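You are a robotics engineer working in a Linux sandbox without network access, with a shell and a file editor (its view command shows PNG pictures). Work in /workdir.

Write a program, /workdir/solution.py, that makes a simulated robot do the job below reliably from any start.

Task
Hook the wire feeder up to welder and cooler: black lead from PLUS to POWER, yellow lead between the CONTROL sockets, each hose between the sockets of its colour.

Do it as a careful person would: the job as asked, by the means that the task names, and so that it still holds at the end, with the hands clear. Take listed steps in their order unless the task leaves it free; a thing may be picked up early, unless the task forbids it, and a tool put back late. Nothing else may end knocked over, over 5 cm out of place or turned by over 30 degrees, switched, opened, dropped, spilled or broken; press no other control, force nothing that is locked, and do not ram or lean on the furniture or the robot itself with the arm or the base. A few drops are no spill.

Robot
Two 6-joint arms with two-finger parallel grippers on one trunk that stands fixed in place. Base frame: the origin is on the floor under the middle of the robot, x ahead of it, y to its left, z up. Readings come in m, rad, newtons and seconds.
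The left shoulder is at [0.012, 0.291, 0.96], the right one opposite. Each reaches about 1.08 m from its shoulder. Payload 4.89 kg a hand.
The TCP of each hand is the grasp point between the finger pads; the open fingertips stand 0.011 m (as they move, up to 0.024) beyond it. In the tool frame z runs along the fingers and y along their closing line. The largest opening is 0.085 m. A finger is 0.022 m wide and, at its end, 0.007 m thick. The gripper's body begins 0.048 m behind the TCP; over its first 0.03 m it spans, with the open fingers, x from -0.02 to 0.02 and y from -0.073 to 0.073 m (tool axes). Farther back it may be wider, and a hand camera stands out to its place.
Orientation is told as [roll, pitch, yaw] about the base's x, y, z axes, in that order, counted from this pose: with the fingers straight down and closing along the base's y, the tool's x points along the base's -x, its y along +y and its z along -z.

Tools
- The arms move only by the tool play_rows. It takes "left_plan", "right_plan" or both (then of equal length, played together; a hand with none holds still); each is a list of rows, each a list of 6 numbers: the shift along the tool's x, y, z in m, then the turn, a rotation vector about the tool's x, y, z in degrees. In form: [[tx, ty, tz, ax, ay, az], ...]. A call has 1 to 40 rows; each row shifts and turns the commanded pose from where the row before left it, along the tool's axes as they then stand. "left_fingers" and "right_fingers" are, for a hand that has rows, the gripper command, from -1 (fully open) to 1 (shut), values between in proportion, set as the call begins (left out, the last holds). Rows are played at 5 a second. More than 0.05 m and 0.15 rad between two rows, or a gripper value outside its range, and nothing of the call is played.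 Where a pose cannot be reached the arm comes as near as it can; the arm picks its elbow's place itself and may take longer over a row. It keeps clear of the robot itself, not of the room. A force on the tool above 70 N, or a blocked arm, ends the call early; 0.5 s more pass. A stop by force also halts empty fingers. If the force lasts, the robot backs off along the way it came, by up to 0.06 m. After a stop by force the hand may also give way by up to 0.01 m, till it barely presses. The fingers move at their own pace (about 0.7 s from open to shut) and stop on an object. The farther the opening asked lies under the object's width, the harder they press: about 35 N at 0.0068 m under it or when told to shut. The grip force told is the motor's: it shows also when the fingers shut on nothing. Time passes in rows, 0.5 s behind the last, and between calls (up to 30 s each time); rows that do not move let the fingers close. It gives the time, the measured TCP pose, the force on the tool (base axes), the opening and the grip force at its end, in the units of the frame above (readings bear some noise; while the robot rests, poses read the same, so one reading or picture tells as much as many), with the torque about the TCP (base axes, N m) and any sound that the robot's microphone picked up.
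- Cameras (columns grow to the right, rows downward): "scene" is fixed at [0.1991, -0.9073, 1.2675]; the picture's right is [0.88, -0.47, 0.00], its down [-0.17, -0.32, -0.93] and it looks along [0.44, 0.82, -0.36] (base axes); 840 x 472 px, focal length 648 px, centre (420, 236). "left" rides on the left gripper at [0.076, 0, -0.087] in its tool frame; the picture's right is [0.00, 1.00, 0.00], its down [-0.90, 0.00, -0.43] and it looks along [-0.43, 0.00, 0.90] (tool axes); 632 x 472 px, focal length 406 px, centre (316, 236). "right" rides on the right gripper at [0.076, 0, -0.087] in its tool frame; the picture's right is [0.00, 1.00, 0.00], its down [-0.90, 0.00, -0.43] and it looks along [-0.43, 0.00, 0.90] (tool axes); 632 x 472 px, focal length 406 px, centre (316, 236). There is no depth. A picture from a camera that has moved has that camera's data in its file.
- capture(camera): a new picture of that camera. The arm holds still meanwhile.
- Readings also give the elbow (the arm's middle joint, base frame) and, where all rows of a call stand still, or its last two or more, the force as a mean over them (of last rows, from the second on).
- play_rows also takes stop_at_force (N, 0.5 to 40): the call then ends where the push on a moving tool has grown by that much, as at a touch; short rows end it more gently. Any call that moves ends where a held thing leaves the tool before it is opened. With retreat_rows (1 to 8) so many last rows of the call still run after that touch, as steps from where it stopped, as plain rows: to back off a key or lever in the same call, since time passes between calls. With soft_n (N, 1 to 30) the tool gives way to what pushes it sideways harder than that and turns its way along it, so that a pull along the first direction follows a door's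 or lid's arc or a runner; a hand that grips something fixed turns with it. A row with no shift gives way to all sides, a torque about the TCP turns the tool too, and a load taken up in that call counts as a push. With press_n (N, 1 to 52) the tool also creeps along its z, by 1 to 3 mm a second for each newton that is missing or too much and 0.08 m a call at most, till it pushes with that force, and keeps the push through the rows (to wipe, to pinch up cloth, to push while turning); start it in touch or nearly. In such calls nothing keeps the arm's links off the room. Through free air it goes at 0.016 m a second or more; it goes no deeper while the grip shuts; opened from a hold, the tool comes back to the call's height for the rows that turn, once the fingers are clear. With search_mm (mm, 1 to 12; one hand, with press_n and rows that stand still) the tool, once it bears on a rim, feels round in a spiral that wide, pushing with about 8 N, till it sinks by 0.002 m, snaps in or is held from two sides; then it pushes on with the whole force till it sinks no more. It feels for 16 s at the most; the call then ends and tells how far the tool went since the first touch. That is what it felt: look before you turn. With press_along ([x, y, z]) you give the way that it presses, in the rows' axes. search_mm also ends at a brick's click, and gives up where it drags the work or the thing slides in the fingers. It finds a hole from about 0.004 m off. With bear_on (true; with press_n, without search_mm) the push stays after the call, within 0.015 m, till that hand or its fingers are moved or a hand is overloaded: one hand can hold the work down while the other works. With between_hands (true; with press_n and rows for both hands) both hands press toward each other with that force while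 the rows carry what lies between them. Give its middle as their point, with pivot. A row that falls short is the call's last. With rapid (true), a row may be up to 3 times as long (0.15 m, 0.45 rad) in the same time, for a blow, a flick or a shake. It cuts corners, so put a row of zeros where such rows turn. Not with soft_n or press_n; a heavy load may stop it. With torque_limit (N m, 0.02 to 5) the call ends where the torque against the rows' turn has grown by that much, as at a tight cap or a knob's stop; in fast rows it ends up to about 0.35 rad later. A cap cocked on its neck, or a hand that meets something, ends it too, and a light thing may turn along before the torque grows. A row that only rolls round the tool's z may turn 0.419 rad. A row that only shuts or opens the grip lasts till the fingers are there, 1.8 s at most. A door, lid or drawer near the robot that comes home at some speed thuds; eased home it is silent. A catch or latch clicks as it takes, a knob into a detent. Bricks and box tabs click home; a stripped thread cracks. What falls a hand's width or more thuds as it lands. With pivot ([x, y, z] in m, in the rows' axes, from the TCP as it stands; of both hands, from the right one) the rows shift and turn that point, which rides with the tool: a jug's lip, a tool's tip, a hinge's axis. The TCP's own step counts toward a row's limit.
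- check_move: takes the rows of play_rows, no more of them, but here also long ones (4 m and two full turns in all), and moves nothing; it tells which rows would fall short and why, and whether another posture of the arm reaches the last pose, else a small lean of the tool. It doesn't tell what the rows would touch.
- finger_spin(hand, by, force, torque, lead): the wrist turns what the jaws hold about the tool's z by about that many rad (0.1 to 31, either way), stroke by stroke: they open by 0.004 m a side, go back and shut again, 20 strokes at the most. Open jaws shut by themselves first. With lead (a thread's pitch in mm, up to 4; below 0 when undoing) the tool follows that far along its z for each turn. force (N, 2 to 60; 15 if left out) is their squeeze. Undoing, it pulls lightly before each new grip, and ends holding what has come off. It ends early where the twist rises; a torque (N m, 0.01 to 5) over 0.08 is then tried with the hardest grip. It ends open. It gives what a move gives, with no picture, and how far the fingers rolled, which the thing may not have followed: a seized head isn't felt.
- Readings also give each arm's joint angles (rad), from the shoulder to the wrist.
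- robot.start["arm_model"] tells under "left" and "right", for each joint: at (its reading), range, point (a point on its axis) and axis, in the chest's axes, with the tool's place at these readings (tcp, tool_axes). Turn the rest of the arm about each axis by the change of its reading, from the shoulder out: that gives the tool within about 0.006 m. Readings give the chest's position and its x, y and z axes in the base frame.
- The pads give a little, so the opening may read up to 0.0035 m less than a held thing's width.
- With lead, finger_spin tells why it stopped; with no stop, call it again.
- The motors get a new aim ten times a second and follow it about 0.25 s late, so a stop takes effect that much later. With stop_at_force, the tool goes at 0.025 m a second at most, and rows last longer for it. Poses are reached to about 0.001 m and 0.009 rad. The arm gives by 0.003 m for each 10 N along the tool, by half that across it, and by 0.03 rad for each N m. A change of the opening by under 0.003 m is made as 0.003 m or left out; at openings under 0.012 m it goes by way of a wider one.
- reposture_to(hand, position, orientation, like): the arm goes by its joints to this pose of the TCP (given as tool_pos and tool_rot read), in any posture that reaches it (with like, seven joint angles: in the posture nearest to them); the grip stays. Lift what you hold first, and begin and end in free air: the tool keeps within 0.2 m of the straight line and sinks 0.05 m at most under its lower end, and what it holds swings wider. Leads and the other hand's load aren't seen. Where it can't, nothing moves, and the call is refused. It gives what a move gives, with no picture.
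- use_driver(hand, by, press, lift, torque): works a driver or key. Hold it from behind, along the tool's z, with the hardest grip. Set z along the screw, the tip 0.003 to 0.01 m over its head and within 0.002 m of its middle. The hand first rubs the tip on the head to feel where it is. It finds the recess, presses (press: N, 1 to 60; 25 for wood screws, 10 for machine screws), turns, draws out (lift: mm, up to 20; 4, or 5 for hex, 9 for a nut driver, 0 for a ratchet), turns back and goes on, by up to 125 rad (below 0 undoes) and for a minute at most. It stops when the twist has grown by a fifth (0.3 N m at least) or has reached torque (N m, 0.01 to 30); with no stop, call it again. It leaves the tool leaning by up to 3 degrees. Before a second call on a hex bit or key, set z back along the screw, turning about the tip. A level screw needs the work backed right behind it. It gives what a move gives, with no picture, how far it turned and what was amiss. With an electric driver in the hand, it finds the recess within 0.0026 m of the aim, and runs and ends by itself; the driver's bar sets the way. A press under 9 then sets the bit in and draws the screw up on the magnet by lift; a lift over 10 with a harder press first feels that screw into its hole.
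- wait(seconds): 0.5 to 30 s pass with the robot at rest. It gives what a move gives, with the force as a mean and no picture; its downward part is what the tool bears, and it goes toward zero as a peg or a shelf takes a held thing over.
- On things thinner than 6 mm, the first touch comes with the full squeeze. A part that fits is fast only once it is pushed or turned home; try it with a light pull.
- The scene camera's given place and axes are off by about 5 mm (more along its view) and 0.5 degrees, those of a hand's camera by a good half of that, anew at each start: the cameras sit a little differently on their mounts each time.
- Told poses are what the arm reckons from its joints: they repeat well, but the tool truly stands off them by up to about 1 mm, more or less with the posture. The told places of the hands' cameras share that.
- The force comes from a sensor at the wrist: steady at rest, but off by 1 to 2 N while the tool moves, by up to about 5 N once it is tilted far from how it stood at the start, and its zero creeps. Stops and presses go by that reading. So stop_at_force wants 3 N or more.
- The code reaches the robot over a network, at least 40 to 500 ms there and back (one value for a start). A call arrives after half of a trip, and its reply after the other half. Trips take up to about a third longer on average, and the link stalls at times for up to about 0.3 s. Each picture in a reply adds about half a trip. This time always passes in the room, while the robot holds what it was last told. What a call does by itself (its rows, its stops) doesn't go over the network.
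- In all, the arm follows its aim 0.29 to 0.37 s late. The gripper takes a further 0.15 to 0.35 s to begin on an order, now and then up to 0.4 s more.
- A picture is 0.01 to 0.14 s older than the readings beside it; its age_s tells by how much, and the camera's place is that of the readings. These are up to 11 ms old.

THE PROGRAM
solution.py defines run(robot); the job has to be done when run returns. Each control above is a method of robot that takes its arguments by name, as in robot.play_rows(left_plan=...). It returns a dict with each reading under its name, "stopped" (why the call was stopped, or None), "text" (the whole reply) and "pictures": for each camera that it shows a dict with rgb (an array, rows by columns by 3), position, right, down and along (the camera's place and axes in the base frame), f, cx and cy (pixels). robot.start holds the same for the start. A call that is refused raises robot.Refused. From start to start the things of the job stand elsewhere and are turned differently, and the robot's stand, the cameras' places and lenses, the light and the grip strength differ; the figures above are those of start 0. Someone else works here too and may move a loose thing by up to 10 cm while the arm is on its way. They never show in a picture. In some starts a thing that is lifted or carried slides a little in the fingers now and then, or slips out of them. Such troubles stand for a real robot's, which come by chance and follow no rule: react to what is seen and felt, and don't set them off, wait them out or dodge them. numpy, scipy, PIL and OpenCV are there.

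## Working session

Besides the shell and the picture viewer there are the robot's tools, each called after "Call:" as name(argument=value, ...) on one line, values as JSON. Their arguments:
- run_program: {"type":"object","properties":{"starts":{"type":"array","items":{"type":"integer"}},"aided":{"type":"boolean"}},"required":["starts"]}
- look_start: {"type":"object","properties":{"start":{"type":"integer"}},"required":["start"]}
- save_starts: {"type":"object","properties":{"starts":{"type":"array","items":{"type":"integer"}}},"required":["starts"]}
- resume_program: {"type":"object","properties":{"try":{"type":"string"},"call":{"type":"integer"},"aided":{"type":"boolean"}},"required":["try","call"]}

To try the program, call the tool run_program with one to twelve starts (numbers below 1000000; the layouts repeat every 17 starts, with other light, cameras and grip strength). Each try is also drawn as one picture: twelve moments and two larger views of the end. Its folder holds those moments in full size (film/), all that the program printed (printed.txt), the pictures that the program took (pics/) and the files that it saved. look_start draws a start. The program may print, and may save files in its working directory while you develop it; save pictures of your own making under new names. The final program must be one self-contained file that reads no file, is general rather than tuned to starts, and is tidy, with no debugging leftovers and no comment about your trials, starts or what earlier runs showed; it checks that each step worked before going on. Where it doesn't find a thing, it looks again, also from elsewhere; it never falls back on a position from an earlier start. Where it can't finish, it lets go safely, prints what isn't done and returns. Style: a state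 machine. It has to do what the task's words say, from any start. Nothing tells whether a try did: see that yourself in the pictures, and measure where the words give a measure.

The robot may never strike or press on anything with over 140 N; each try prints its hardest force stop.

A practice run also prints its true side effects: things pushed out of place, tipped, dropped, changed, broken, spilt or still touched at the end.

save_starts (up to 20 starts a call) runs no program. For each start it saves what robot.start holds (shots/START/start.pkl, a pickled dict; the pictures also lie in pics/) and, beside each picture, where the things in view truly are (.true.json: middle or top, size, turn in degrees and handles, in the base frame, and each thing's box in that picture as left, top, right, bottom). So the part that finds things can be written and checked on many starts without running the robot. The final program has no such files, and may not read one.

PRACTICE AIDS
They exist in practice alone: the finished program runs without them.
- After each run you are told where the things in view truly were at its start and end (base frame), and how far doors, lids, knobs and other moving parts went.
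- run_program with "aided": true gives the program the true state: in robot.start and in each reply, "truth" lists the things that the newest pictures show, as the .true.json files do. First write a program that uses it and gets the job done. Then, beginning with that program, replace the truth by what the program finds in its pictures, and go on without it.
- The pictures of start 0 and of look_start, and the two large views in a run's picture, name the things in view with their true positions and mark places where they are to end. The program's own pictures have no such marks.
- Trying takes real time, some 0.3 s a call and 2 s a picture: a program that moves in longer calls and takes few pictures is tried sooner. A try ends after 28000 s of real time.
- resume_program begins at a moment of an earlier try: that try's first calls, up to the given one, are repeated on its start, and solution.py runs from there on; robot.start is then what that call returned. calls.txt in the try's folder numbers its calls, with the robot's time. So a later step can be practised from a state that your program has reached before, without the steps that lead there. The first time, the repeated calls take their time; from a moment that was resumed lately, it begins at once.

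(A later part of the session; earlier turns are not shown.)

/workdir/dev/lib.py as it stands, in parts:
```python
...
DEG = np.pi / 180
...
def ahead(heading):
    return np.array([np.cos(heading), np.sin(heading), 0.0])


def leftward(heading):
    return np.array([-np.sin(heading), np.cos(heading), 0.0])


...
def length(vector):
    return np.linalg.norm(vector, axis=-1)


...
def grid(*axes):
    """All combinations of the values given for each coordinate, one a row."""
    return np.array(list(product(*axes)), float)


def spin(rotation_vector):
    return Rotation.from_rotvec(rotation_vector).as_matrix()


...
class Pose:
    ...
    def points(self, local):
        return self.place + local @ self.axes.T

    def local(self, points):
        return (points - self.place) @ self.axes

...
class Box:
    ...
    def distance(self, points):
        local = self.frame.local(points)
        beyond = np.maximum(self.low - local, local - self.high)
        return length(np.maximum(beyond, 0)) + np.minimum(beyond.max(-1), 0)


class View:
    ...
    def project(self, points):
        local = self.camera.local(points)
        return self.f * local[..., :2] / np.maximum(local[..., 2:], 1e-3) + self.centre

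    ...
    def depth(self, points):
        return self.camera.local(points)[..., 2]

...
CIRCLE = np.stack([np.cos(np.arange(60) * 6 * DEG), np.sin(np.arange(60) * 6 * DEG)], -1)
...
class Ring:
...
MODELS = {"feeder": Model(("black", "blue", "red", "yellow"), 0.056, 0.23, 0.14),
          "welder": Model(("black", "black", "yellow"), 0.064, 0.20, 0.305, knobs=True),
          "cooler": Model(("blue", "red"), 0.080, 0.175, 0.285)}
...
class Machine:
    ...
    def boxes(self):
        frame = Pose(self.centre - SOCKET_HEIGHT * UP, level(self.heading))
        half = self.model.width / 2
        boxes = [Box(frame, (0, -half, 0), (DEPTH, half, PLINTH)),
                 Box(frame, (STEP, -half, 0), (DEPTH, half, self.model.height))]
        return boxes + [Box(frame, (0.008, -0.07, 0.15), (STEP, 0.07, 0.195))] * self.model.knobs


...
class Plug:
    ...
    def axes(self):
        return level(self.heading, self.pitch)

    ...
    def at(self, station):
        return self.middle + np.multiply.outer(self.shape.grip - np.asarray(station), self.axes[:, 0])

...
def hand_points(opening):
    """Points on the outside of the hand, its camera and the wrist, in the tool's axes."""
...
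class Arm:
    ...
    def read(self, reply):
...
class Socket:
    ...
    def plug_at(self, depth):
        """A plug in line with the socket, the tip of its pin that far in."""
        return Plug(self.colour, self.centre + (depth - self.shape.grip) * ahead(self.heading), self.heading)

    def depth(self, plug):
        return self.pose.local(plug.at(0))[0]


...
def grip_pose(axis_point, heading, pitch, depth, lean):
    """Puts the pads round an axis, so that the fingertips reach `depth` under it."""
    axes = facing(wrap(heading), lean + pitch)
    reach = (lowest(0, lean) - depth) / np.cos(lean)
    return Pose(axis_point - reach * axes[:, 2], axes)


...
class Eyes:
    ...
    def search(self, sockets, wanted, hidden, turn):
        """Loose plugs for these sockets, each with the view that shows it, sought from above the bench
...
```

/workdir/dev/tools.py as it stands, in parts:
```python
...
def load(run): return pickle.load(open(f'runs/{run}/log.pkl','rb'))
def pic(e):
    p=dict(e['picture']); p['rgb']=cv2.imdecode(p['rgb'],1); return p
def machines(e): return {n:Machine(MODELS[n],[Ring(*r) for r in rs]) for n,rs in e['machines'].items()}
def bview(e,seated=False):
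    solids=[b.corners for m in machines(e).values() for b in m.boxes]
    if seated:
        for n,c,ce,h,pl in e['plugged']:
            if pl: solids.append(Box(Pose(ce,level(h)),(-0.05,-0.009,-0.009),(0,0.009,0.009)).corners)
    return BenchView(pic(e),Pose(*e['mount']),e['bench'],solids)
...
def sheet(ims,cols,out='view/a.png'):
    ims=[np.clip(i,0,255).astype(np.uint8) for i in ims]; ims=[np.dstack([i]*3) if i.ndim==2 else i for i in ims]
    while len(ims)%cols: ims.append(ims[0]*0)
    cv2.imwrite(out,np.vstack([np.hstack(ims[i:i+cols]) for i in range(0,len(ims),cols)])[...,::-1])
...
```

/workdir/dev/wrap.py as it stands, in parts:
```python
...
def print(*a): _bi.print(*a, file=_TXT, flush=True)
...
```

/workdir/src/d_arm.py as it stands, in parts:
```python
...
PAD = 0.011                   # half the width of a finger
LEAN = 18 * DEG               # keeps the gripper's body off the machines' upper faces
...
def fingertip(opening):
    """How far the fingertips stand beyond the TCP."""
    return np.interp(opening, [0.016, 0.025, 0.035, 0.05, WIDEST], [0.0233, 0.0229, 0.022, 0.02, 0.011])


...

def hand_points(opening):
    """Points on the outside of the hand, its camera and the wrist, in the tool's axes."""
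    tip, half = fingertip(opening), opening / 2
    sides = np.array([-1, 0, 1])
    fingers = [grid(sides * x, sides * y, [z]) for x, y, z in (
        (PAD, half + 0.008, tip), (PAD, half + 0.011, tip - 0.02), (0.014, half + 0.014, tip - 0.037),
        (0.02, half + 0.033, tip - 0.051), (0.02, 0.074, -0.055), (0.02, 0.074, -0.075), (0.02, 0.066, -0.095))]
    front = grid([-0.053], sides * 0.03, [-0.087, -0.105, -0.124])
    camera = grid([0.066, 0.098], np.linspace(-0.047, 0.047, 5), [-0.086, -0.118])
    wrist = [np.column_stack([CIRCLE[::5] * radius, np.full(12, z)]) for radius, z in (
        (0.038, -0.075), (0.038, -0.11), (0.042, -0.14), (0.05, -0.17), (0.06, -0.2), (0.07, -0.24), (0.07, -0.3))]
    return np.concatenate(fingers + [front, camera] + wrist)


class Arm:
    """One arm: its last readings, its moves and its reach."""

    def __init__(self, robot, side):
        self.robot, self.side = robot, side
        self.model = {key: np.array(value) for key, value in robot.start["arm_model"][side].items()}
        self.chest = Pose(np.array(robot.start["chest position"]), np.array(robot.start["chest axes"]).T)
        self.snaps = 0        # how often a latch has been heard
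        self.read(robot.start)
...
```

Call:
run_program(starts=[3,4,5,6], aided=true)

```text
start 3: the program ran to its end; ended at 1539 s after 729 calls; force stops 0; side effects: none; picture: runs/009_start3/film.png
truly, at the start (base frame, m): black lead middle [0.451, -0.116, 0.746]; black plug middle [0.489, 0.006, 0.75], turned -45.0 degrees; black plug middle [0.573, -0.08, 0.75], turned -45.0 degrees; yellow lead middle [0.608, -0.251, 0.744]; yellow plug middle [0.617, -0.126, 0.749], turned -32.0 degrees; yellow plug middle [0.718, -0.19, 0.749], turned -32.0 degrees; blue hose middle [0.732, -0.388, 0.745]; blue plug middle [0.744, -0.261, 0.748], turned -33.0 degrees; blue plug middle [0.845, -0.327, 0.748], turned -33.0 degrees; red hose middle [0.791, -0.537, 0.744]; red plug middle [0.813, -0.411, 0.748], turned -38.0 degrees; red plug middle [0.908, -0.484, 0.748], turned -37.0 degrees; welder middle [0.717, 0.097, 0.891], turned -45.0 degrees; wire feeder middle [0.876, -0.078, 0.808], turned -47.0 degrees
truly, at the end (base frame, m): black lead middle [0.577, -0.143, 0.771]; black plug middle [0.608, -0.013, 0.785], turned -45.0 degrees; black plug middle [0.707, -0.122, 0.785], turned -47.0 degrees; yellow lead middle [0.623, -0.179, 0.763]; yellow plug middle [0.655, -0.055, 0.786], turned -45.0 degrees; yellow plug middle [0.747, -0.161, 0.786], turned -47.0 degrees; blue hose middle [0.783, -0.33, 0.771]; blue plug middle [0.789, -0.199, 0.786], turned -46.0 degrees; blue plug middle [0.927, -0.304, 0.786], turned -48.0 degrees; red hose middle [0.831, -0.378, 0.773]; red plug middle [0.828, -0.24, 0.786], turned -45.0 degrees; red plug middle [0.982, -0.362, 0.786], turned -48.0 degrees; welder middle [0.717, 0.097,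 0.891], turned -45.0 degrees; wire feeder middle [0.876, -0.077, 0.808], turned -47.0 degrees
RESULT [] bla:INSERT bla:INSERT yel:INSERT yel:INSERT yel:INSERT yel:INSERT yel:INSERT yel:INSERT yel:INSERT red:FREE red:INSERT red:INSERT blu:INSERT blu:INSERT rounds 1 clock 1539

start 4: the program ran to its end; ended at 1182 s after 630 calls; force stops 0; side effects: none; picture: runs/009_start4/film.png
truly, at the start (base frame, m): black lead middle [0.502, -0.189, 0.748]; black plug middle [0.474, -0.067, 0.75], turned -16.0 degrees; black plug middle [0.586, -0.093, 0.751], turned -14.0 degrees; yellow lead middle [0.523, -0.165, 0.744]; yellow plug middle [0.566, -0.046, 0.749], turned -47.0 degrees; yellow plug middle [0.647, -0.138, 0.749], turned -49.0 degrees; blue hose middle [0.636, -0.254, 0.745]; blue plug middle [0.712, -0.151, 0.748], turned -65.0 degrees; blue plug middle [0.765, -0.262, 0.748], turned -65.0 degrees; red hose middle [0.618, -0.39, 0.746]; red plug middle [0.648, -0.253, 0.749], turned -40.0 degrees; red plug middle [0.755, -0.382, 0.748], turned -57.0 degrees; welder middle [0.631, 0.172, 0.891], turned -40.0 degrees
truly, at the end (base frame, m): black lead middle [0.52, -0.08, 0.771]; black plug middle [0.533, 0.054, 0.785], turned -39.0 degrees; black plug middle [0.652, -0.049, 0.785], turned -46.0 degrees; yellow lead middle [0.567, -0.114, 0.762]; yellow plug middle [0.584, 0.014, 0.785], turned -39.0 degrees; yellow plug middle [0.694, -0.087, 0.786], turned -45.0 degrees; blue hose middle [0.714, -0.256, 0.77]; blue plug middle [0.736, -0.125, 0.786], turned -44.0 degrees; blue plug middle [0.849, -0.234, 0.786], turned -49.0 degrees; red hose middle [0.758, -0.303, 0.772]; red plug middle [0.776, -0.164, 0.786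], turned -44.0 degrees; red plug middle [0.9, -0.295, 0.786], turned -51.0 degrees; welder middle [0.631, 0.172, 0.891], turned -40.0 degrees; wire feeder middle [0.82, 0.0, 0.808], turned -45.0 degrees
RESULT [] bla:INSERT bla:INSERT yel:INSERT yel:INSERT yel:INSERT yel:INSERT yel:INSERT red:INSERT red:INSERT blu:INSERT blu:INSERT rounds 1 clock 1182

start 5: the program ran to its end; ended at 949 s after 522 calls; force stops 0; side effects: none; picture: runs/009_start5/film.png
truly, at the start (base frame, m): black lead middle [0.432, -0.011, 0.746]; black plug middle [0.433, 0.117, 0.75], turned -28.0 degrees; black plug middle [0.539, 0.06, 0.75], turned -28.0 degrees; yellow lead middle [0.565, -0.098, 0.744]; yellow plug middle [0.599, 0.023, 0.749], turned -44.0 degrees; yellow plug middle [0.685, -0.061, 0.749], turned -44.0 degrees; blue hose middle [0.655, -0.256, 0.745]; blue plug middle [0.719, -0.146, 0.748], turned -58.0 degrees; blue plug middle [0.782, -0.248, 0.748], turned -58.0 degrees; red hose middle [0.751, -0.353, 0.745]; red plug middle [0.844, -0.264, 0.748], turned -75.0 degrees; red plug middle [0.876, -0.38, 0.748], turned -74.0 degrees; welder middle [0.677, 0.21, 0.891], turned -43.0 degrees; wire feeder middle [0.879, 0.069, 0.808], turned -46.0 degrees
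truly, at the end (base frame, m): black lead middle [0.573, -0.026, 0.773]; black plug middle [0.573, 0.097, 0.785], turned -42.0 degrees; black plug middle [0.711, 0.022, 0.785], turned -46.0 degrees; yellow lead middle [0.619, -0.059, 0.762]; yellow plug middle [0.622, 0.055, 0.786], turned -42.0 degrees; yellow plug middle [0.752, -0.017, 0.786], turned -46.0 degrees; blue hose middle [0.756, -0.194, 0.769]; blue plug middle [0.794, -0.055, 0.786], turned -45.0 degrees; blue plug middle [0.888, -0.199, 0.786], turned -53.0 degrees; red hose middle [0.799, -0.242, 0.774]; red plug middle [0.833, -0.095, 0.786], turned -45.0 degrees; red plug middle [0.936, -0.263, 0.786], turned -54.0 degrees; welder middle [0.677, 0.21, 0.891], turned -43.0 degrees
RESULT [] bla:INSERT bla:INSERT yel:INSERT yel:INSERT red:INSERT red:INSERT blu:INSERT blu:INSERT rounds 1 clock 949

start 6: the program ran to its end; ended at 1415 s after 714 calls; force stops 0; side effects: none; picture: runs/009_start6/film.png
truly, at the start (base frame, m): black lead middle [0.428, -0.076, 0.746]; black plug middle [0.491, 0.035, 0.75], turned -58.0 degrees; black plug middle [0.555, -0.066, 0.75], turned -58.0 degrees; yellow lead middle [0.6, -0.15, 0.744]; yellow plug middle [0.648, -0.033, 0.749], turned -51.0 degrees; yellow plug middle [0.724, -0.126, 0.749], turned -51.0 degrees; blue hose middle [0.696, -0.306, 0.745]; blue plug middle [0.756, -0.193, 0.748], turned -56.0 degrees; blue plug middle [0.823, -0.293, 0.748], turned -56.0 degrees; red hose middle [0.881, -0.402, 0.745]; red plug middle [0.908, -0.277, 0.748], turned -40.0 degrees; red plug middle [1.0, -0.354, 0.748], turned -40.0 degrees; welder middle [0.707, 0.191, 0.891], turned -30.0 degrees
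truly, at the end (base frame, m): black lead middle [0.604, -0.079, 0.771]; black plug middle [0.63, 0.058, 0.785], turned -31.0 degrees; black plug middle [0.724, -0.049, 0.785], turned -45.0 degrees; yellow lead middle [0.653, -0.108, 0.764]; yellow plug middle [0.688, 0.028, 0.786], turned -29.0 degrees; yellow plug middle [0.765, -0.087, 0.785], turned -45.0 degrees; blue hose middle [0.807, -0.258, 0.771]; blue plug middle [0.808, -0.124, 0.786], turned -44.0 degrees; blue plug middle [0.946, -0.229, 0.786], turned -40.0 degrees; red hose middle [0.857, -0.302, 0.773]; red plug middle [0.847, -0.164, 0.786], turned -43.0 degrees; red plug middle [1.006, -0.281, 0.786], turned -42.0 degrees; welder middle [0.707, 0.191, 0.891], turned -30.0 degrees; wire feeder middle [0.891, 0.0, 0.808], turned -45.0 degrees
RESULT [] bla:INSERT bla:INSERT yel:INSERT yel:INSERT yel:INSERT yel:INSERT yel:INSERT yel:INSERT yel:INSERT red:INSERT red:INSERT blu:INSERT blu:INSERT rounds 1 clock 1415
```

```bash
cd /workdir && cat > dev/push.py <<'E'
import re,sys
for r in sys.argv[1:]:
    seq=[];name=''
    for l in open(f'runs/{r}/log.txt'):
        m=re.search(r'\] push (\S+) \[(\S+), (\S+), (\S+)\] \[(\S+), (\S+)\]',l)
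        if m: seq.append(f"{float(m[1]):.0f}:{float(m[2]):.0f}")
        elif 'heard: snap' in l: seq.append('S')
        elif 'pair_up' in l: name=l.split('pair_up ')[1].split(';')[0]
        elif '] socket' in l: last=re.sub(r' (black|red|blue|yellow)| at .*? h',' ',l.split('socket ')[1].strip()).split(' err')[0]
        elif '] neck' in l: seq.append('neck'+l.split()[-1])
        elif '] search ' in l and ' sc ' not in l: seq.append('SEARCH'+l.split('search ')[1].split()[0])
        elif re.search(r' (insert|press) ->',l):
            k='I' if 'insert' in l else 'P'
            print(r[4:],k,name if k=='I' else '   '+last,' '.join(seq)); seq=[]
        elif 'check -> CHOOSE' in l: print('     check',last)
E
python3 dev/push.py 009_start3 009_start4 009_start5 009_start6 | cut -c1-170
```

```text
start3 I feeder POWER 2:0 5:5 7:3 9:8 9:9 9:12 10:12 10:2
start3 P    feeder POWER -3.6  sc 1.00  1 p 4 neck6.7 10:9 S 14:7 13:0
start3 I welder PLUS 3:2 4:6 5:9 6:6 8:6 8:10 9:12 9:13 9:3
start3 P    welder PLUS -4.8  sc 1.00  2 p 4 neck6.7 9:8 10:14 S 13:13 13:3
start3 I welder CONTROL 2:6 2:10 2:10 3:13 3:5 2:-0
     check welder CONTROL -4.0  sc 0.21  -1 p 1
start3 I welder CONTROL 2:4 3:10 4:9 4:11 4:11 5:14 5:3
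start3 P    welder CONTROL -5.2  sc 1.00  -0 p 0 neck4.5 5:8 6:15 7:21 S 11:20 10:4
start3 I feeder CONTROL 1:5 2:9 2:10 2:12 2:12 2:4 2:2
     check feeder CONTROL -1.5  sc 0.27  -2 p 2
start3 I feeder CONTROL 2:4 3:9 3:10 3:13 3:4 2:2
     check feeder CONTROL -1.5  sc 0.26  -2 p 2
start3 I feeder CONTROL 2:5 3:8 3:11 3:13 3:2
     check feeder CONTROL -2.4  sc 0.11  1 p 0
start3 I feeder CONTROL 1:4 2:9 2:9 2:13 2:3
     check feeder CONTROL -1.4  sc 0.28  -2 p 5
start3 I feeder CONTROL 2:5 2:10 3:11 4:10 4:12 4:1
start3 P    feeder CONTROL -5.7  sc 1.00  -1 p 1 neck4.5 5:7 5:12 6:18 S 10:14 10:5 10:2
start3 I feeder OUT 2:2 4:6 6:4 8:6 9:9 9:10 10:12 10:13 10:4
start3 P    feeder OUT -4.8  sc 1.00  -1 p 2 neck5.8 10:7 10:13 S 14:11 14:2
start3 I cooler RETURN 2:1 4:6 6:4 8:6 9:10 9:12 9:12 9:3
start3 P    cooler RETURN -5.3  sc 1.00  -3 p 2 neck5.8 9:7 10:12 S 14:10 14:3
start3 I feeder IN 2:3 4:6 5:8 8:5 8:8 8:10 9:12 9:12 9:4
start3 P    feeder IN -5.4  sc 1.00  -0 p 2 neck5.8 9:7 10:15 10:22 11:31 11:40 11:45 11:45 11:48 S 14:1
start3 I cooler SUPPLY 3:3 4:6 6:7 7:6 8:10 8:12 8:12 8:13 8:2
start3 P    cooler SUPPLY -5.9  sc 1.00  -2 p 2 neck5.8 8:7 9:12 10:18 S 14:20 14:3
start4 I feeder POWER 2:6 3:7 4:10 6:5 7:8 7:9 7:10 8:12 8:3
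start4 P    feeder POWER -4.8  sc 1.00  2 p 2 neck6.7 8:6 9:12 10:18 S 14:17 14:5 14:1
start4 I welder PLUS 2:3 4:6 6:6 7:7 8:10 8:11 8:13 8:4 8:1
start4 P    welder PLUS -5.0  sc 1.00  2 p 5 neck6.7 8:9 9:14 S 13:12 14:3
start4 I welder CONTROL 2:4 2:9 4:8 4:9 4:11 5:12 5:3
start4 P    welder CONTROL -5.7  sc 1.00  -0 p 4 neck4.4 5:7 6:15 S 10:12 9:4
start4 I feeder CONTROL 1:3 2:10 3:12 2:3
     check feeder CONTROL -1.7  sc 0.26  -2 p 5
start4 I feeder CONTROL 1:7 2:10 2:12 2:1
     check feeder CONTROL -1.6  sc 0.26  -3 p 5
start4 I feeder CONTROL 1:6 2:11 2:12 2:4
     check feeder CONTROL -1.8  sc 0.24  -2 p 4
start4 I feeder CONTROL 1:6 2:10 2:11 SEARCH1.9 3:7 4:12 4:15 5:18 5:3
start4 P    feeder CONTROL -5.0  sc 1.00  -1 p 0 neck4.4 6:8 6:17 S 11:13 10:4
start4 I feeder OUT 3:2 5:7 5:9 7:5 8:8 8:10 9:12 9:4
start4 P    feeder OUT -5.7  sc 1.00  -3 p 1 neck5.7 9:8 9:14 S 14:12 14:1
start4 I cooler RETURN 2:1 4:5 6:4 8:6 8:9 9:10 9:12 9:13 9:3
start4 P    cooler RETURN -4.5  sc 1.00  -2 p 2 neck10.1 10:6 S 13:6 13:1
start4 I feeder IN 2:3 4:4 6:7 6:9 7:10 7:10 8:12 8:5 8:0
start4 P    feeder IN -6.8  sc 1.00  0 p 4 neck5.7 8:5 10:10 S 13:10 13:3
start4 I cooler SUPPLY 2:4 4:8 4:10 SEARCH8.8 9:10 9:13 9:3
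start4 P    cooler SUPPLY -5.5  sc 1.00  -2 p 1 neck5.7 9:7 10:16 10:21 S 14:19 14:6 14:1
start5 I feeder POWER 3:3 4:6 5:9 5:10 7:6 8:9 8:10 8:12 9:14 9:3
start5 P    feeder POWER -4.8  sc 1.00  2 p 2 neck6.8 9:8 9:15 10:20 S 15:18 14:4 14:1
start5 I welder PLUS 3:-0 5:3 7:8 8:6 9:9 11:5 12:8 12:11 12:12 12:4
start5 P    welder PLUS -5.0  sc 1.00  2 p 3 neck6.8 8:7 10:14 S 14:11 14:4
start5 I welder CONTROL 1:6 1:9 2:10 4:9 4:11 4:12 4:4 4:1
start5 P    welder CONTROL -5.6  sc 1.00  0 p -0 neck4.7 5:6 6:12 S 10:9 10:4 10:0
start5 I feeder CONTROL 2:8 2:9 2:10 4:8 4:11 5:13 5:2
start5 P    feeder CONTROL -5.3  sc 1.00  -0 p 1 neck4.7 5:7 6:13 S 10:12 10:1
start5 I feeder OUT 2:6 4:6 6:6 7:7 7:9 7:10 8:12 8:14 8:4
start5 P    feeder OUT -5.8  sc 1.00  0 p 2 neck6.0 9:8 9:15 10:21 S 13:19 13:4 13:1
start5 I cooler RETURN 3:4 4:5 7:4 8:7 9:10 9:10 9:11 10:13 10:3
start5 P    cooler RETURN -4.7  sc 1.00  -2 p 1 neck6.0 10:7 S 13:8 13:1
start5 I feeder IN 2:3 5:4 7:3 8:8 9:10 9:11 10:13 10:2
start5 P    feeder IN -3.7  sc 1.00  -0 p 1 neck5.7 11:8 S 14:8 13:3
start5 I cooler SUPPLY 2:4 3:8 5:6 5:8 8:5 9:8 9:10 9:11 10:13 10:3
start5 P    cooler SUPPLY -5.6  sc 1.00  -1 p 2 neck6.0 9:8 9:14 9:24 S 14:18 14:3
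start6 I feeder POWER 2:3 3:7 5:6 7:4 8:6 9:10 10:12 10:1
start6 P    feeder POWER -4.0  sc 1.00  2 p 1 neck6.8 9:7 12:8 S 14:13 14:2
start6 I welder PLUS 1:5 3:8 3:9 3:11 SEARCH7.3 7:9 7:15 7:3
start6 P    welder PLUS -4.9  sc 1.00  -1 p 2 neck6.8 8:6 9:14 10:20 S 14:17 14:7 14:0
start6 I welder CONTROL -6:6 -5:11 SEARCH0.9 1:12 1:15 1:17
start6 I welder CONTROL -5:8 -4:11 SEARCH2.7 3:11 4:12 4:1
     check welder CONTROL -10.2  sc 0.15  0 p 7
start6 I welder CONTROL -6:7 -5:10 -5:11 SEARCH0.9 1:10 1:18
start6 I feeder CONTROL 1:8 1:8 2:11 SEARCH4.7 5:8 5:13 5:4
start6 P    feeder CONTROL -5.6  sc 1.00  0 p 2 neck4.8 5:8 5:14 S 9:14 9:4 9:0
start6 I welder CONTROL -5:8 -5:11 SEARCH1.9 3:10 3:17 3:5 2:2
     check welder CONTROL -2.7  sc 0.23  -0 p 4
start6 I welder CONTROL -3:8 -2:10 SEARCH4.5 5:12 4:1
     check welder CONTROL -3.3  sc 0.22  0 p 1
start6 I welder CONTROL -3:2 -2:10 SEARCH4.5 5:9 5:14 5:3
start6 P    welder CONTROL -6.5  sc 1.00  -3 p 3 neck4.8 4:7 5:14 6:19 S 10:19 9:6 9:3
start6 I feeder OUT 2:5 2:8 4:7 6:6 8:7 8:10 8:10 9:12 9:12 9:3
start6 P    feeder OUT -5.1  sc 1.00  -0 p 2 neck10.4 9:9 9:18 10:25 S 14:25 14:6 14:0
start6 I cooler RETURN 1:5 2:7 4:8 4:8 7:6 8:7 8:9 9:13 9:3
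start6 P    cooler RETURN -5.7  sc 1.00  -2 p 2 neck10.0 8:7 8:14 10:19 S 13:19 13:6 13:2
start6 I feeder IN 2:4 4:5 7:4 8:6 9:8 9:10 10:12 10:12 10:13 10:3
start6 P    feeder IN -4.4  sc 1.00  -0 p 2 neck10.4 10:9 10:18 10:26 10:35 10:46 S 14:35 14:7 14:2
start6 I cooler SUPPLY 2:5 3:9 4:8 5:9 5:10 5:10 8:7 8:9 9:11 9:11 9:13 9:4 9:2
start6 P    cooler SUPPLY -6.0  sc 1.00  -2 p 1 neck10.4 8:6 9:15 9:20 10:26 S 14:28 14:5 14:1
```

```bash
cd /workdir && grep -n -E "hold|opening|pair_up|aim ->|insert ->" runs/009_start6/log.txt | sed -n 9,42p | cut -c1-210; echo; grep -A14 "neck" runs/009_start3/log.txt | grep -B3 -A6 " 11\.[0-9] \[4[0-9]" | cut -c1-100 | head -16;  grep -B5 -A3 " 10\.[0-9] \[4[0-9]" runs/009_start6/log.txt | cut -c1-100
```

```text
44:[107] t=199 aim -> INSERT
55:[120] t=234 insert -> CHOOSE
69:   [145] pair_up welder CONTROL; yellow sc 1.00 at [-92, 6, 9] w.CONTROL h -21 p 0 err [0.8, -1.4, 1.2] h 0.2 p 0.0
74:   [158] opening 18.8
77:   [161] hold sc 0.51 d [-0.3, -1.3, -0.9] dp -0.8 err [0.3, -1.7, 0.6] h 0.5 p 0.0 sc 0.51 d [2.1, -1.3, -2.8] dp 2.8 err [2.7, -1.6, -1.3] h 0.3 p 0.0
78:[163] t=318 aim -> INSERT
88:[173] t=337 insert -> CARRY
90:   [176] hold sc 0.54 d [-0.3, -1.4, -0.9] dp -0.7 err [0.7, -1.7, 0.0] h 0.8 p 1.0 sc 0.54 d [0.8, -1.4, -1.7] dp 0.4 err [1.8, -1.7, -0.8] h 0.6 p 1.0
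91:[181] t=352 aim -> INSERT
101:[192] t=376 insert -> CHOOSE
105:   [202] pair_up welder CONTROL; yellow sc 1.00 at [-46, -2, 9] w.CONTROL h -16 p -0 err [0.5, -1.6, 0.2] h 0.1 p 0.0
110:   [215] opening 18.8
113:   [218] hold sc 0.53 d [-0.5, -1.6, -1.1] dp -0.9 err [0.4, -2.6, 0.6] h 0.3 p 0.0 sc 0.56 d [1.6, -1.6, -2.9] dp 2.7 err [2.5, -2.6, -1.1] h 0.2 p 0.0
114:[221] t=440 aim -> INSERT
124:[231] t=459 insert -> PUT_BACK
127:   [238] pair_up feeder CONTROL; yellow sc 1.00 at [-42, -32, 9] f.CONTROL h -11 p 0 err [0.9, -1.7, 0.3] h -0.2 p 0.0
132:   [251] opening 19.2
135:   [254] hold sc 0.54 d [0.2, -1.3, -0.4] dp -0.8 err [0.5, -1.1, 0.3] h 0.1 p 0.0 sc 0.68 d [2.7, -1.2, -2.4] dp 1.7 err [3.1, -1.1, -1.6] h -0.1 p 0.0
136:[259] t=518 aim -> INSERT
146:[271] t=549 insert -> CHOOSE
159:   [296] pair_up welder CONTROL; yellow sc 1.00 at [-93, -6, 9] w.CONTROL h -14 p -0 err [-0.2, -1.8, 0.2] h -0.4 p 0.0
164:   [309] opening 18.8
167:   [312] hold sc 0.54 d [-0.2, -1.2, -0.7] dp -0.7 err [0.1, -1.6, 0.1] h 0.2 p 0.0 sc 0.52 d [-1.0, -1.2, 0.2] dp -4.1 err [-0.6, -1.7, 0.9] h 0.3 p 0.0
168:[317] t=634 aim -> INSERT
179:[329] t=658 insert -> CHOOSE
183:   [343] pair_up welder CONTROL; yellow sc 1.00 at [-39, -2, 9] w.CONTROL h -14 p -0 err [0.2, -2.4, 0.2] h -0.4 p 0.0
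188:   [356] opening 18.8
191:   [359] hold sc 0.54 d [-0.2, -1.3, -0.7] dp -0.7 err [0.2, -1.4, 0.4] h 0.5 p 0.0 sc 0.59 d [3.4, -1.2, -3.3] dp 3.1 err [3.8, -1.3, -2.2] h 0.3 p 0.0
192:[364] t=732 aim -> INSERT
201:[374] t=754 insert -> CHOOSE
205:   [384] pair_up welder CONTROL; yellow sc 1.00 at [-39, 5, 9] w.CONTROL h -11 p -0 err [-0.3, -1.3, 0.2] h -0.1 p 0.0
210:   [397] opening 18.8
213:   [400] hold sc 0.51 d [-0.3, -1.4, -0.9] dp -0.8 err [-0.2, -2.0, 0.4] h 0.5 p 0.0 sc 0.55 d [2.1, -1.4, -2.8] dp 2.8 err [2.2, -2.0, -1.5] h 0.4 p 0.0
214:[403] t=816 aim -> INSERT

   [629] push 10.6 [31.4, -0.5, -0.4] [-0.6, -0.6]
   [630] push 10.8 [40.4, -0.8, -0.9] [-0.8, -0.7]
   [631] push 10.9 [45.0, 1.2, -0.5] [-0.7, -0.9]
   [632] push 11.0 [45.2, 0.9, -0.4] [-0.6, -0.9]
   [633] push 11.1 [48.5, 1.2, -0.4] [-0.5, -0.9]
   [634] stop: None heard: snap 
   [634] push 14.2 [0.8, 3.1, 2.7] [0.5, 2.4]
[636] t=1332 press -> CHOOSE
   [639] search blue sc 1.00 at [-110, 18, 8] c.SUPPLY h -25 p -0 err [-1.3, 0.6, -0.1] h 0.2 p 0.0
   [639] pair_up cooler SUPPLY; blue sc 1.00 at [-110, 18, 8] c.SUPPLY h -25 p -0 err [-1.3, 0.6, -0
   [643] likeness 1.0 blue sc 1.00 at [-111, 18, 8] c.SUPPLY h -25 p 0 err [-1.3, 0.0, -0.2] h 0.3 p
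   [603] neck 10.4
   [606] push 9.6 [8.9, -0.7, -0.9] [0.3, -0.2]
   [607] push 9.8 [18.3, -2.6, -0.7] [0.1, -0.7]
   [608] push 9.8 [26.1, -2.6, -2.0] [0.1, -1.0]
   [609] push 9.9 [34.9, -3.3, -1.4] [0.1, -1.1]
   [610] push 10.0 [45.7, -5.7, -3.4] [0.0, -1.2]
   [611] stop: None heard: snap 
   [611] push 14.0 [35.1, -4.5, -2.4] [-0.0, 0.4]
   [612] push 14.0 [6.8, -1.6, 0.6] [-0.0, 0.8]
```

```bash
cd /workdir && sed -n '2p;69,101p;165,179p;189,224p' runs/009_start6/log.txt | grep -v -E "likeness|hold|search yel|touch" | cut -c1-190; python3 - <<'E'
exec(open('/workdir/dev/tools.py').read())
L=load('009_start6')
sheet([pic(e)['rgb'] for e in L if e['n'] in (161,176)]+[pic(e)['rgb'] for e in L if e['state']=='check' and 190<e['n']<200][:2],2)
E
```

```text
   mount [-0.4, 1.1, 1.9] [-0.05  0.16  0.23] bench 741.0 [('feeder', 44.9, [0.9, 0.9, 0.9, 1.1]), ('welder', 60.2, [0.8, 0.8, 0.9]), ('cooler', 49.0, [1.1, 1.2])]
   [145] pair_up welder CONTROL; yellow sc 1.00 at [-92, 6, 9] w.CONTROL h -21 p 0 err [0.8, -1.4, 1.2] h 0.2 p 0.0
   [149] plug_grip grip open 31 lean 18 clutter 0.00
[149] t=289 find -> GRIP
   [158] opening 18.8
[158] t=305 take -> CARRY
[160] t=311 carry -> AIM
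[163] t=318 aim -> INSERT
   [165] stop: stopped in row 5 (right hand): the force on the tool changed by as muc heard: None 
   [166] push -5.5 [6.5, -1.5, -0.7] [0.1, 1.2]
   [167] push -5.0 [11.3, -3.0, -1.0] [-0.0, 0.9]
   [168] stop: stopped in row 3 (right hand): it sank and bears again, or is held fro heard: None 
   [169] search 0.9 [0.8, -0.1, -0.0]
   [170] push 0.9 [12.2, -2.0, -2.0] [1.1, 1.8]
   [171] push 1.0 [15.1, -1.0, -2.3] [1.1, 1.8]
   [172] push 1.0 [17.2, 0.4, -0.7] [1.1, 1.8]
yellow lead: the pin did not go in
[173] t=337 insert -> CARRY
[175] t=342 carry -> AIM
[181] t=352 aim -> INSERT
   [183] stop: stopped in row 5 (right hand): the force on the tool changed by as muc heard: None 
   [184] push -5.1 [7.7, -1.1, -0.7] [-0.1, -0.3]
   [185] push -4.5 [10.6, -0.7, -0.7] [0.2, -0.3]
   [186] stop: stopped in row 3 (right hand): it sank and bears again, or is held fro heard: None 
   [187] search 2.7 [1.5, -0.3, -0.3]
   [188] push 3.0 [10.7, -2.0, -1.6] [-0.4, 2.1]
   [189] push 4.0 [12.4, -1.8, -1.5] [-0.8, 2.4]
   [190] push 4.1 [1.2, 2.0, 0.8] [-0.8, 2.3]
yellow lead: not yet latched at welder CONTROL
[192] t=376 insert -> CHOOSE
[309] t=618 take -> CARRY
[311] t=624 carry -> AIM
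[317] t=634 aim -> INSERT
   [319] stop: stopped in row 5 (right hand): the force on the tool changed by as muc heard: None 
   [320] push -5.3 [7.8, -1.7, -0.6] [0.2, -0.0]
   [321] push -5.0 [10.7, -1.5, -0.8] [0.1, 0.3]
   [322] stop: stopped in row 3 (right hand): it sank and bears again, or is held fro heard: None 
   [323] search 1.9 [1.9, -1.1, 0.0]
   [324] push 2.7 [9.6, -1.0, -0.8] [0.1, 2.4]
   [325] push 3.4 [16.6, -1.5, -1.9] [0.1, 3.1]
   [326] push 3.4 [5.1, -0.4, 0.2] [-0.0, 3.1]
   [327] push 2.5 [1.8, 1.3, 0.1] [0.1, 3.1]
yellow lead: not yet latched at welder CONTROL
[329] t=658 insert -> CHOOSE
[356] t=714 take -> CARRY
[358] t=722 carry -> AIM
[364] t=732 aim -> INSERT
   [366] stop: stopped in row 5 (right hand): the force on the tool changed by as muc heard: None 
   [367] push -2.8 [7.9, -1.3, -0.6] [-0.1, 0.3]
   [368] push -2.5 [10.3, -0.9, -0.9] [0.2, 0.1]
   [369] stop: stopped in row 3 (right hand): it sank and bears again, or is held fro heard: None 
   [370] search 4.5 [0.5, 0.6, -0.3]
   [371] push 4.6 [12.1, -2.1, -2.1] [-1.4, 4.0]
   [372] push 4.5 [1.0, 0.8, 0.1] [-1.4, 3.9]
yellow lead: not yet latched at welder CONTROL
[374] t=754 insert -> CHOOSE
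   [381] socket welder CONTROL -3.3 yellow sc 0.22 at [-23, 1, 44] w.CONTROL h 0 p 1 err [16.3, -2.7, 35.1] h 11.7 p 0.0
[381] t=770 check -> CHOOSE
   [384] pair_up welder CONTROL; yellow sc 1.00 at [-39, 5, 9] w.CONTROL h -11 p -0 err [-0.3, -1.3, 0.2] h -0.1 p 0.0
   [388] plug_grip grip open 31 lean 18 clutter 0.00
[388] t=784 find -> GRIP
   [397] opening 18.8
[397] t=801 take -> CARRY
[399] t=809 carry -> AIM
[403] t=816 aim -> INSERT
   [405] stop: stopped in row 6 (right hand): the force on the tool changed by as muc heard: None 
   [406] push -2.7 [2.1, -0.1, -0.3] [-0.4, 0.8]
   [407] push -1.8 [10.5, -2.2, -0.1] [-0.7, 0.8]
   [408] stop: stopped in row 3 (right hand): it sank and bears again, or is held fro heard: None 
   [409] search 4.5 [0.5, 0.5, 0.3]
   [410] push 4.6 [9.4, 0.8, -1.2] [-0.4, 3.8]
   [411] push 4.7 [14.1, -0.4, -1.8] [-0.4, 3.8]
   [412] push 4.6 [3.1, 1.6, 0.1] [-0.5, 3.7]
yellow lead: not yet latched at welder CONTROL
[414] t=839 insert -> CHOOSE
```

View /workdir/view/a.png

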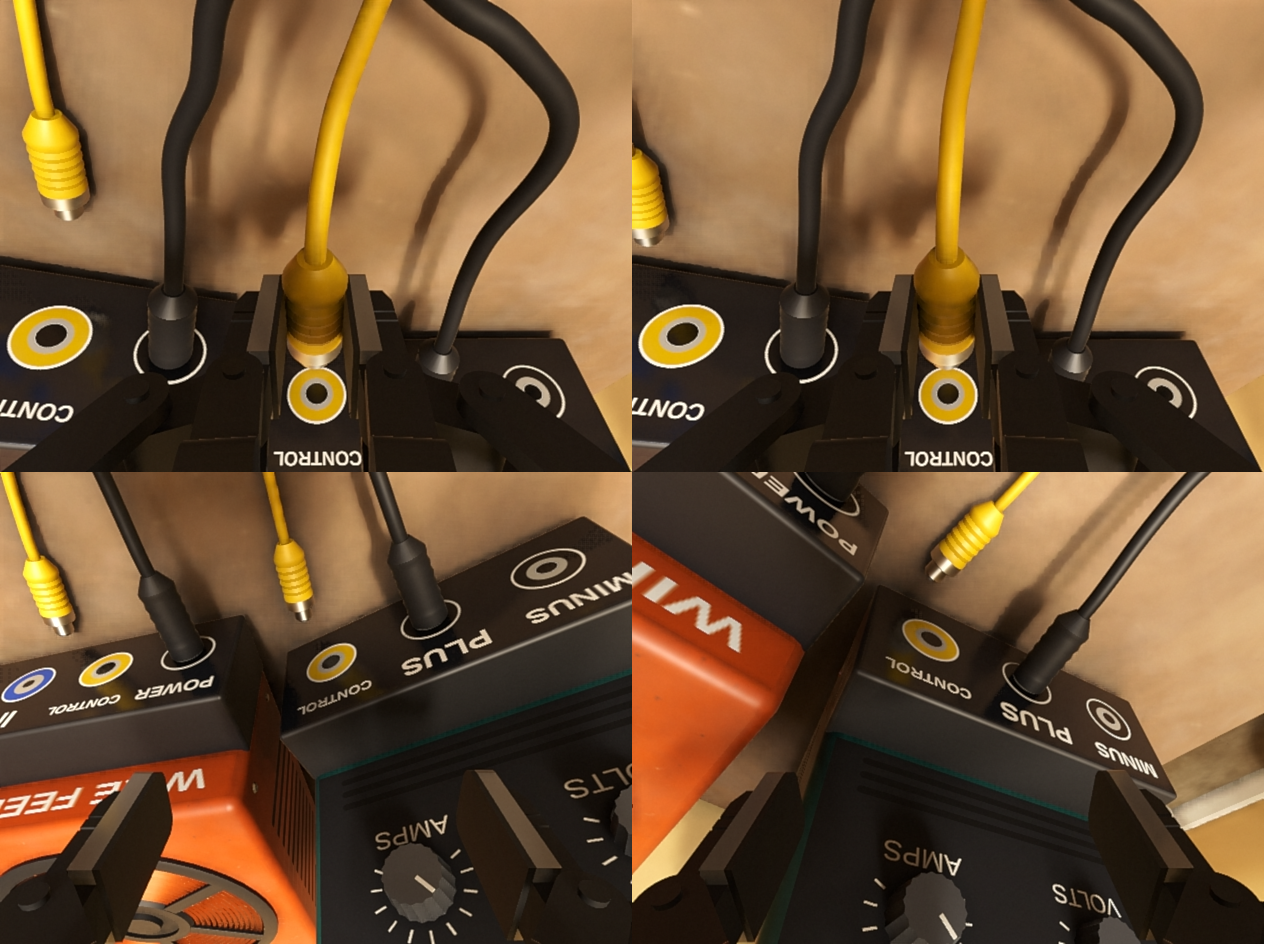

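```bash
cd /workdir && python3 - <<'E'
exec(open('/workdir/dev/tools.py').read())
L=load('009_start6'); e=[e for e in L if e['n']==161][0]
for t in e['truth']:
    if t['name'] in('welder','wire feeder'): print({k:v for k,v in t.items() if k!='box'})
M=machines(e); n,c,ce,h,_=[q for q in e['plugged'] if q[0]=='welder CONTROL'][0]; s=Socket(n,c,ce,h); held=Pose(*e['held'])
for d in(-0.005,0.001,0.01):
    pose=s.plug_at(d).pose@held.inverse; loc=hand_points(0.019); pts=pose.points(loc)
    for name in('feeder','welder'):
        for b in M[name].boxes:
            g=b.distance(pts); print(d,name,round(g.min()*1e3,1),np.round(loc[g.argmin()]*1e3),end=' | ')
    print()
print('feeder corner in socket frame',np.round(s.pose.local(M['feeder'].boxes[0].corners)*1e3)[[2,3]])
p=[q for q in e['plugged'] if q[0]=='feeder POWER'][0]; sp=Socket(*p[:4]); print('POWER plug',np.round(s.pose.local(sp.plug_at(0.013).at([0.013,0.064,0.09]))*1e3))
v=bview(e); im=v.rgb.copy()
ims=[]
for e2 in [x for x in L if x['state']=='check' and 190<x['n']<200][:2]:
    v=bview(e2); im=np.ascontiguousarray(np.clip(255*(v.rgb/255)**0.6,0,255).astype(np.uint8))
    for m in machines(e2).values():
        for b in m.boxes:
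            C=b.corners
            for i,j in combinations(range(8),2):
                if bin(i^j).count('1')==1:
                    P=np.linspace(C[i],C[j],60); P=P[v.depth(P)>0.03]
                    for q in v.project(P): cv2.circle(im,tuple(np.clip(q,-99,999).astype(int).tolist()),1,(0,255,0),-1)
    ims.append(im)
sheet(ims,2)
E
```

```text
{'name': 'wire feeder', 'centre': [0.891, 0.0, 0.808], 'size': [0.23, 0.27, 0.136], 'yaw': -45.0, 'tilt': 0, 'foot_top_z': [0.74, 0.876]}
{'name': 'welder', 'centre': [0.707, 0.191, 0.891], 'size': [0.2, 0.27, 0.303], 'yaw': -30.0, 'tilt': 0, 'foot_top_z': [0.74, 1.043]}
-0.005 feeder 4.4 [-20. -42. -28.] | -0.005 feeder 21.3 [-20. -74. -55.] | -0.005 welder 23.3 [-11.   0.  23.] | -0.005 welder 47.3 [-53.  30. -87.] | -0.005 welder 25.3 [-53.  30. -87.] | 
0.001 feeder 4.3 [  0. -42. -28.] | 0.001 feeder 15.5 [-20. -74. -55.] | 0.001 welder 17.3 [-11.   0.  23.] | 0.001 welder 41.3 [-53.  30. -87.] | 0.001 welder 19.3 [-53.  30. -87.] | 
0.01 feeder 3.3 [  0. -42. -28.] | 0.01 feeder 6.9 [-20. -74. -55.] | 0.01 welder 8.3 [-11.   0.  23.] | 0.01 welder 32.3 [-53.  30. -87.] | 0.01 welder 10.3 [-53.  30. -87.] | 
feeder corner in socket frame [[-40. -44. -45.]
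 [-40. -44.  52.]]
POWER plug [[ -48.  -74.    0.]
 [ -97.  -61.    0.]
 [-122.  -54.    0.]]
```

View /workdir/view/a.png

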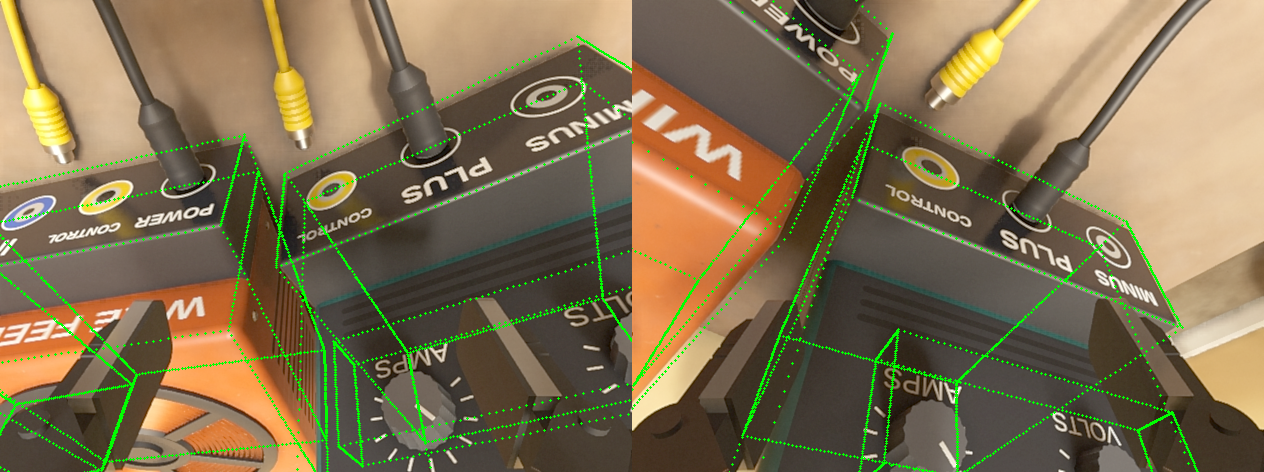

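```bash
cd /workdir && python3 - <<'E'
p='src/d_arm.py'; s=open(p).read()
a=s.index('def hand_points'); b=s.index('class Arm')
s=s[:a]+'''def hand_points(opening):
    """Points on the outside of the hand, its camera and the wrist, in the tool's axes."""
    tip, half = fingertip(opening), opening / 2
    sides = np.array([-1, 0, 1])
    heights, thick, wide = zip((-0.095, 0.02, 0.066), (-0.075, 0.02, 0.074), (-0.062, 0.02, 0.074),
                               (tip - 0.051, 0.02, half + 0.033), (tip - 0.037, 0.014, half + 0.014),
                               (tip - 0.02, PAD, half + 0.011), (tip, PAD, half + 0.008))
    fingers = [grid(np.linspace(-1, 1, 5) * np.interp(z, heights, thick), sides * np.interp(z, heights, wide), [z])
               for z in np.linspace(heights[0], tip, 25)]
    front = grid([-0.053], np.linspace(-0.03, 0.03, 5), [-0.087, -0.105, -0.124])
    camera = grid([0.066, 0.098], np.linspace(-0.047, 0.047, 5), [-0.086, -0.118])
    wrist = [np.column_stack([CIRCLE[::3] * radius, np.full(20, z)]) for radius, z in (
        (0.038, -0.075), (0.038, -0.11), (0.042, -0.14), (0.05, -0.17), (0.06, -0.2), (0.07, -0.24), (0.07, -0.3))]
    return np.concatenate(fingers + [front, camera] + wrist)


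'''+s[b:]
open(p,'w').write(s)
E
cat > dev/t_roll.py <<'E'
exec(open('dev/tools.py').read())
import json
for k in range(17):
    T={}
    for f in glob.glob(f'shots/{k}/pics/*.true.json')+glob.glob(f'shots/{k}/*.true.json'):
        d=json.load(open(f)); d=d if isinstance(d,list) else d.get('things',d)
        for t in d: T[t['name']]=t
    M={}
    for n,tn in(('welder','welder'),('feeder','wire feeder'),('cooler','water cooler')):
        if tn not in T: continue
        t=T[tn]; h=(t['yaw']+90)*DEG; m=MODELS[n]; c=np.array([*t['centre'][:2],0.785])-t['size'][1]/2*ahead(h); N=len(m.colours)
        M[n]=Machine(m,[Ring('',c+((N-1)/2-i)*m.pitch*leftward(h),h) for i in range(N)])
    boxes=[b for m in M.values() for b in m.boxes]; out=[]
    for n,i,c in(('welder',1,'black'),('welder',2,'yellow'),('feeder',0,'black'),('feeder',1,'yellow'),('feeder',2,'blue'),('feeder',3,'red'),('cooler',0,'blue'),('cooler',1,'red')):
        if n not in M: continue
        s=Socket(n,c,M[n].rings[i].centre,M[n].heading); sh=s.shape; g={}
        for roll in(0,8,-8,16,-16,24,-24):
            G=[]
            for d in (sh.pin,0,-0.012):
                p=s.plug_at(d); pose=grip_pose(p.middle,p.heading,0,sh.radius-0.001,LEAN)
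                R=spin(ahead(s.heading)*roll*DEG); pose=Pose(p.middle+R@(pose.place-p.middle),R@pose.axes)
                pts=pose.points(hand_points(2*sh.radius+0.012)); pts=pts[length(pts-p.middle)>0.035]
                G.append(min(b.distance(pts).min() for b in boxes))
            g[roll]=round(min(G)*1e3)
        if g[0]<6: out.append(f"{n[0]}{i} {list(g.values())}")
    print(k,len(M),' '.join(out))
E
python3 dev/t_roll.py
```

```text
0 2 
1 1 
2 2 
3 2 
4 1 
5 2 f0 [-1, 7, -7, 15, -13, 18, -21]
6 1 
7 1 
8 2 
9 1 
10 1 
11 1 
12 1 
13 1 
14 1 
15 0 
16 1 
```

```bash
cd /workdir && python3 - <<'E'
import re,numpy as np
for r in (3,4,5,6):
    out=[];R=[]
    for l in open(f'runs/009_start{r}/log.txt'):
        m=re.search(r'hold sc (\S+) d \[(\S+), (\S+), (\S+)\] dp (\S+) .* sc (\S+) d \[(\S+), (\S+), (\S+)\] dp (\S+)',l)
        if m: h=[float(x) for x in m.groups()]
        m=re.search(r'\] push (\S+) \[(\S+), (\S+), (\S+)\] \[(\S+), (\S+)\]',l)
        if m: p=[float(x) for x in m.groups()]
        if 'pair_up' in l: c=l.split('; ')[1][:3]
        if 'insert ->' in l:
            R.append((h[2],p[4]-p[2]/6,p[5]-p[3]/3.3)); out.append(f"{c}{h[0]:.1f}/{h[5]:.1f}{'*' if h[5]>h[0]+.15 else ''}")
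    print(r,np.round(np.median(R,0),1),np.round(np.std(R,0),1),' '.join(out))
E
grep -h "\] socket" runs/009_start[3-6]/log.txt | tail -200 | awk '{print $3,$4,$5,$8}' | awk '$4>0.7 && $3>-3.5 {k=$1" "$2; a[k]=a[k]" "$3} END{for(k in a) print k,a[k]}'; for r in 3 4 5 6; do grep -E "likeness" runs/009_start$r/log.txt | awk '{printf "%s%.1f/%s ", substr($4,1,3), $3, $6}'; echo; done; grep -B8 -A6 "hemmed" runs/009_start3/log.txt | cut -c1-200
```

```text
3 [ 0.3 -0.2  0.2] [0.2 0.3 0.4] bla0.6/0.6 bla0.5/0.6 yel0.9/0.9 yel0.8/0.9 yel0.9/0.9 yel0.8/0.8 yel0.8/0.9 yel0.8/0.9 yel0.8/0.9 red1.0/1.0 red1.0/1.0 blu1.0/1.0 blu0.9/1.0
4 [-0.6  0.6  0.6] [0.1 0.3 1. ] bla0.7/0.7 bla0.5/0.5 yel0.5/0.5 yel0.7/0.7 yel0.6/0.7 yel0.7/0.8 yel0.7/0.7 red1.0/1.0 red1.0/1.0 blu1.0/1.0 blu1.0/1.0
5 [ 0.4 -0.5  0.6] [0.2 0.2 0.5] bla0.5/0.6 bla0.5/0.7* yel0.4/0.5 yel0.5/0.6 red0.9/0.9 red0.9/0.9 blu1.0/1.0 blu0.9/0.9
6 [-1.3  1.   1.7] [0.2 0.9 1.3] bla0.7/0.7 bla0.7/0.6 yel0.5/0.5 yel0.5/0.5 yel0.5/0.6 yel0.5/0.7 yel0.5/0.5 yel0.5/0.6 yel0.5/0.6 red1.0/1.0 red0.9/0.9 blu1.0/1.0 blu1.0/1.0
feeder OUT  -0.1 0.1 -0.4 0.4
cooler RETURN  0.0 -0.9 -1.3 -0.5
welder CONTROL  -0.3 -0.3 -0.7 -0.4
feeder CONTROL  0.1 -0.4 -0.5 -0.1
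welder PLUS  -0.4 0.5 0.2 0.5
cooler SUPPLY  -0.5 -0.0 -1.0 -0.3
feeder IN  0.1 -0.8 -0.3 0.1
feeder POWER  0.6 0.7 0.7 0.8
bla1.0/0.93 bla0.8/1.00 yel1.0/1.00 yel1.0/0.96 yel1.0/0.99 yel1.0/1.00 yel1.0/1.00 yel1.0/1.00 yel1.0/1.00 red1.0/1.00 red1.0/1.00 red1.0/1.00 blu1.0/1.00 blu1.0/1.00 
bla0.9/0.97 bla1.0/0.93 yel1.0/0.98 yel1.0/0.99 yel1.0/1.00 yel1.0/1.00 yel1.0/0.99 red1.0/1.00 red1.0/1.00 blu1.0/1.00 blu1.0/1.00 
bla0.8/0.99 bla0.5/0.91 yel1.0/0.96 yel1.0/0.93 red1.0/1.00 red1.0/1.00 blu1.0/1.00 blu1.0/1.00 
bla0.9/1.00 bla0.7/0.94 yel1.0/0.99 yel1.0/1.00 yel1.0/1.00 yel1.0/0.91 yel1.0/0.99 yel1.0/0.99 red1.0/1.00 red1.0/1.00 blu1.0/1.00 blu1.0/1.00 
   [446] search red sc 1.00 at [-156, -38, 8] c.RETURN h 9 p -0 err [-1.7, 2.2, -0.1] h -0.4 p 0.0; red sc 1.00 at [-147, -114, 8] f.OUT h 9 p -0 err [-1.8, 1.8, -0.1] h 0.5 p 0.0
   [446] pair_up feeder OUT; red sc 1.00 at [-147, -114, 8] f.OUT h 9 p -0 err [-1.8, 1.8, -0.1] h 0.5 p 0.0
   [450] likeness 1.0 red sc 1.00 at [-147, -115, 8] f.OUT h 9 p 0 err [-1.5, 1.6, -0.2] h 0.7 p 0.0
   [450] plug_grip grip open 28 lean 28 clutter 0.64
[450] t=945 find -> FREE
   [452] cable grip open 13 lean 22 clutter 0.02 55.7 red sc 1.00 at [-110, -34, 8] f.OUT h 0 p 0 err [46.8, 75.5, -0.1] h -8.2 p 0.0
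   [459] touch True -1.3
   [461] cable opening 6.1
red hose: the plug lay hemmed in
[466] t=981 free -> CHOOSE
   [469] search red sc 1.00 at [-110, -36, 8] f.OUT h -0 p -0 err [-1.0, 1.2, -0.2] h -0.0 p -1.0; red sc 1.00 at [-163, -19, 8] c.RETURN h -25 p -0 err [-2.1, -0.5, -0.1] h 0.2 p 0.0
   [469] pair_up feeder OUT; red sc 1.00 at [-110, -36, 8] f.OUT h -0 p -0 err [-1.0, 1.2, -0.2] h -0.0 p -1.0
   [473] likeness 1.0 red sc 1.00 at [-110, -37, 8] f.OUT h 0 p -0 err [-0.9, 1.0, -0.2] h 0.7 p -1.0
   [473] plug_grip grip open 28 lean 18 clutter 0.00
[473] t=995 find -> GRIP
```

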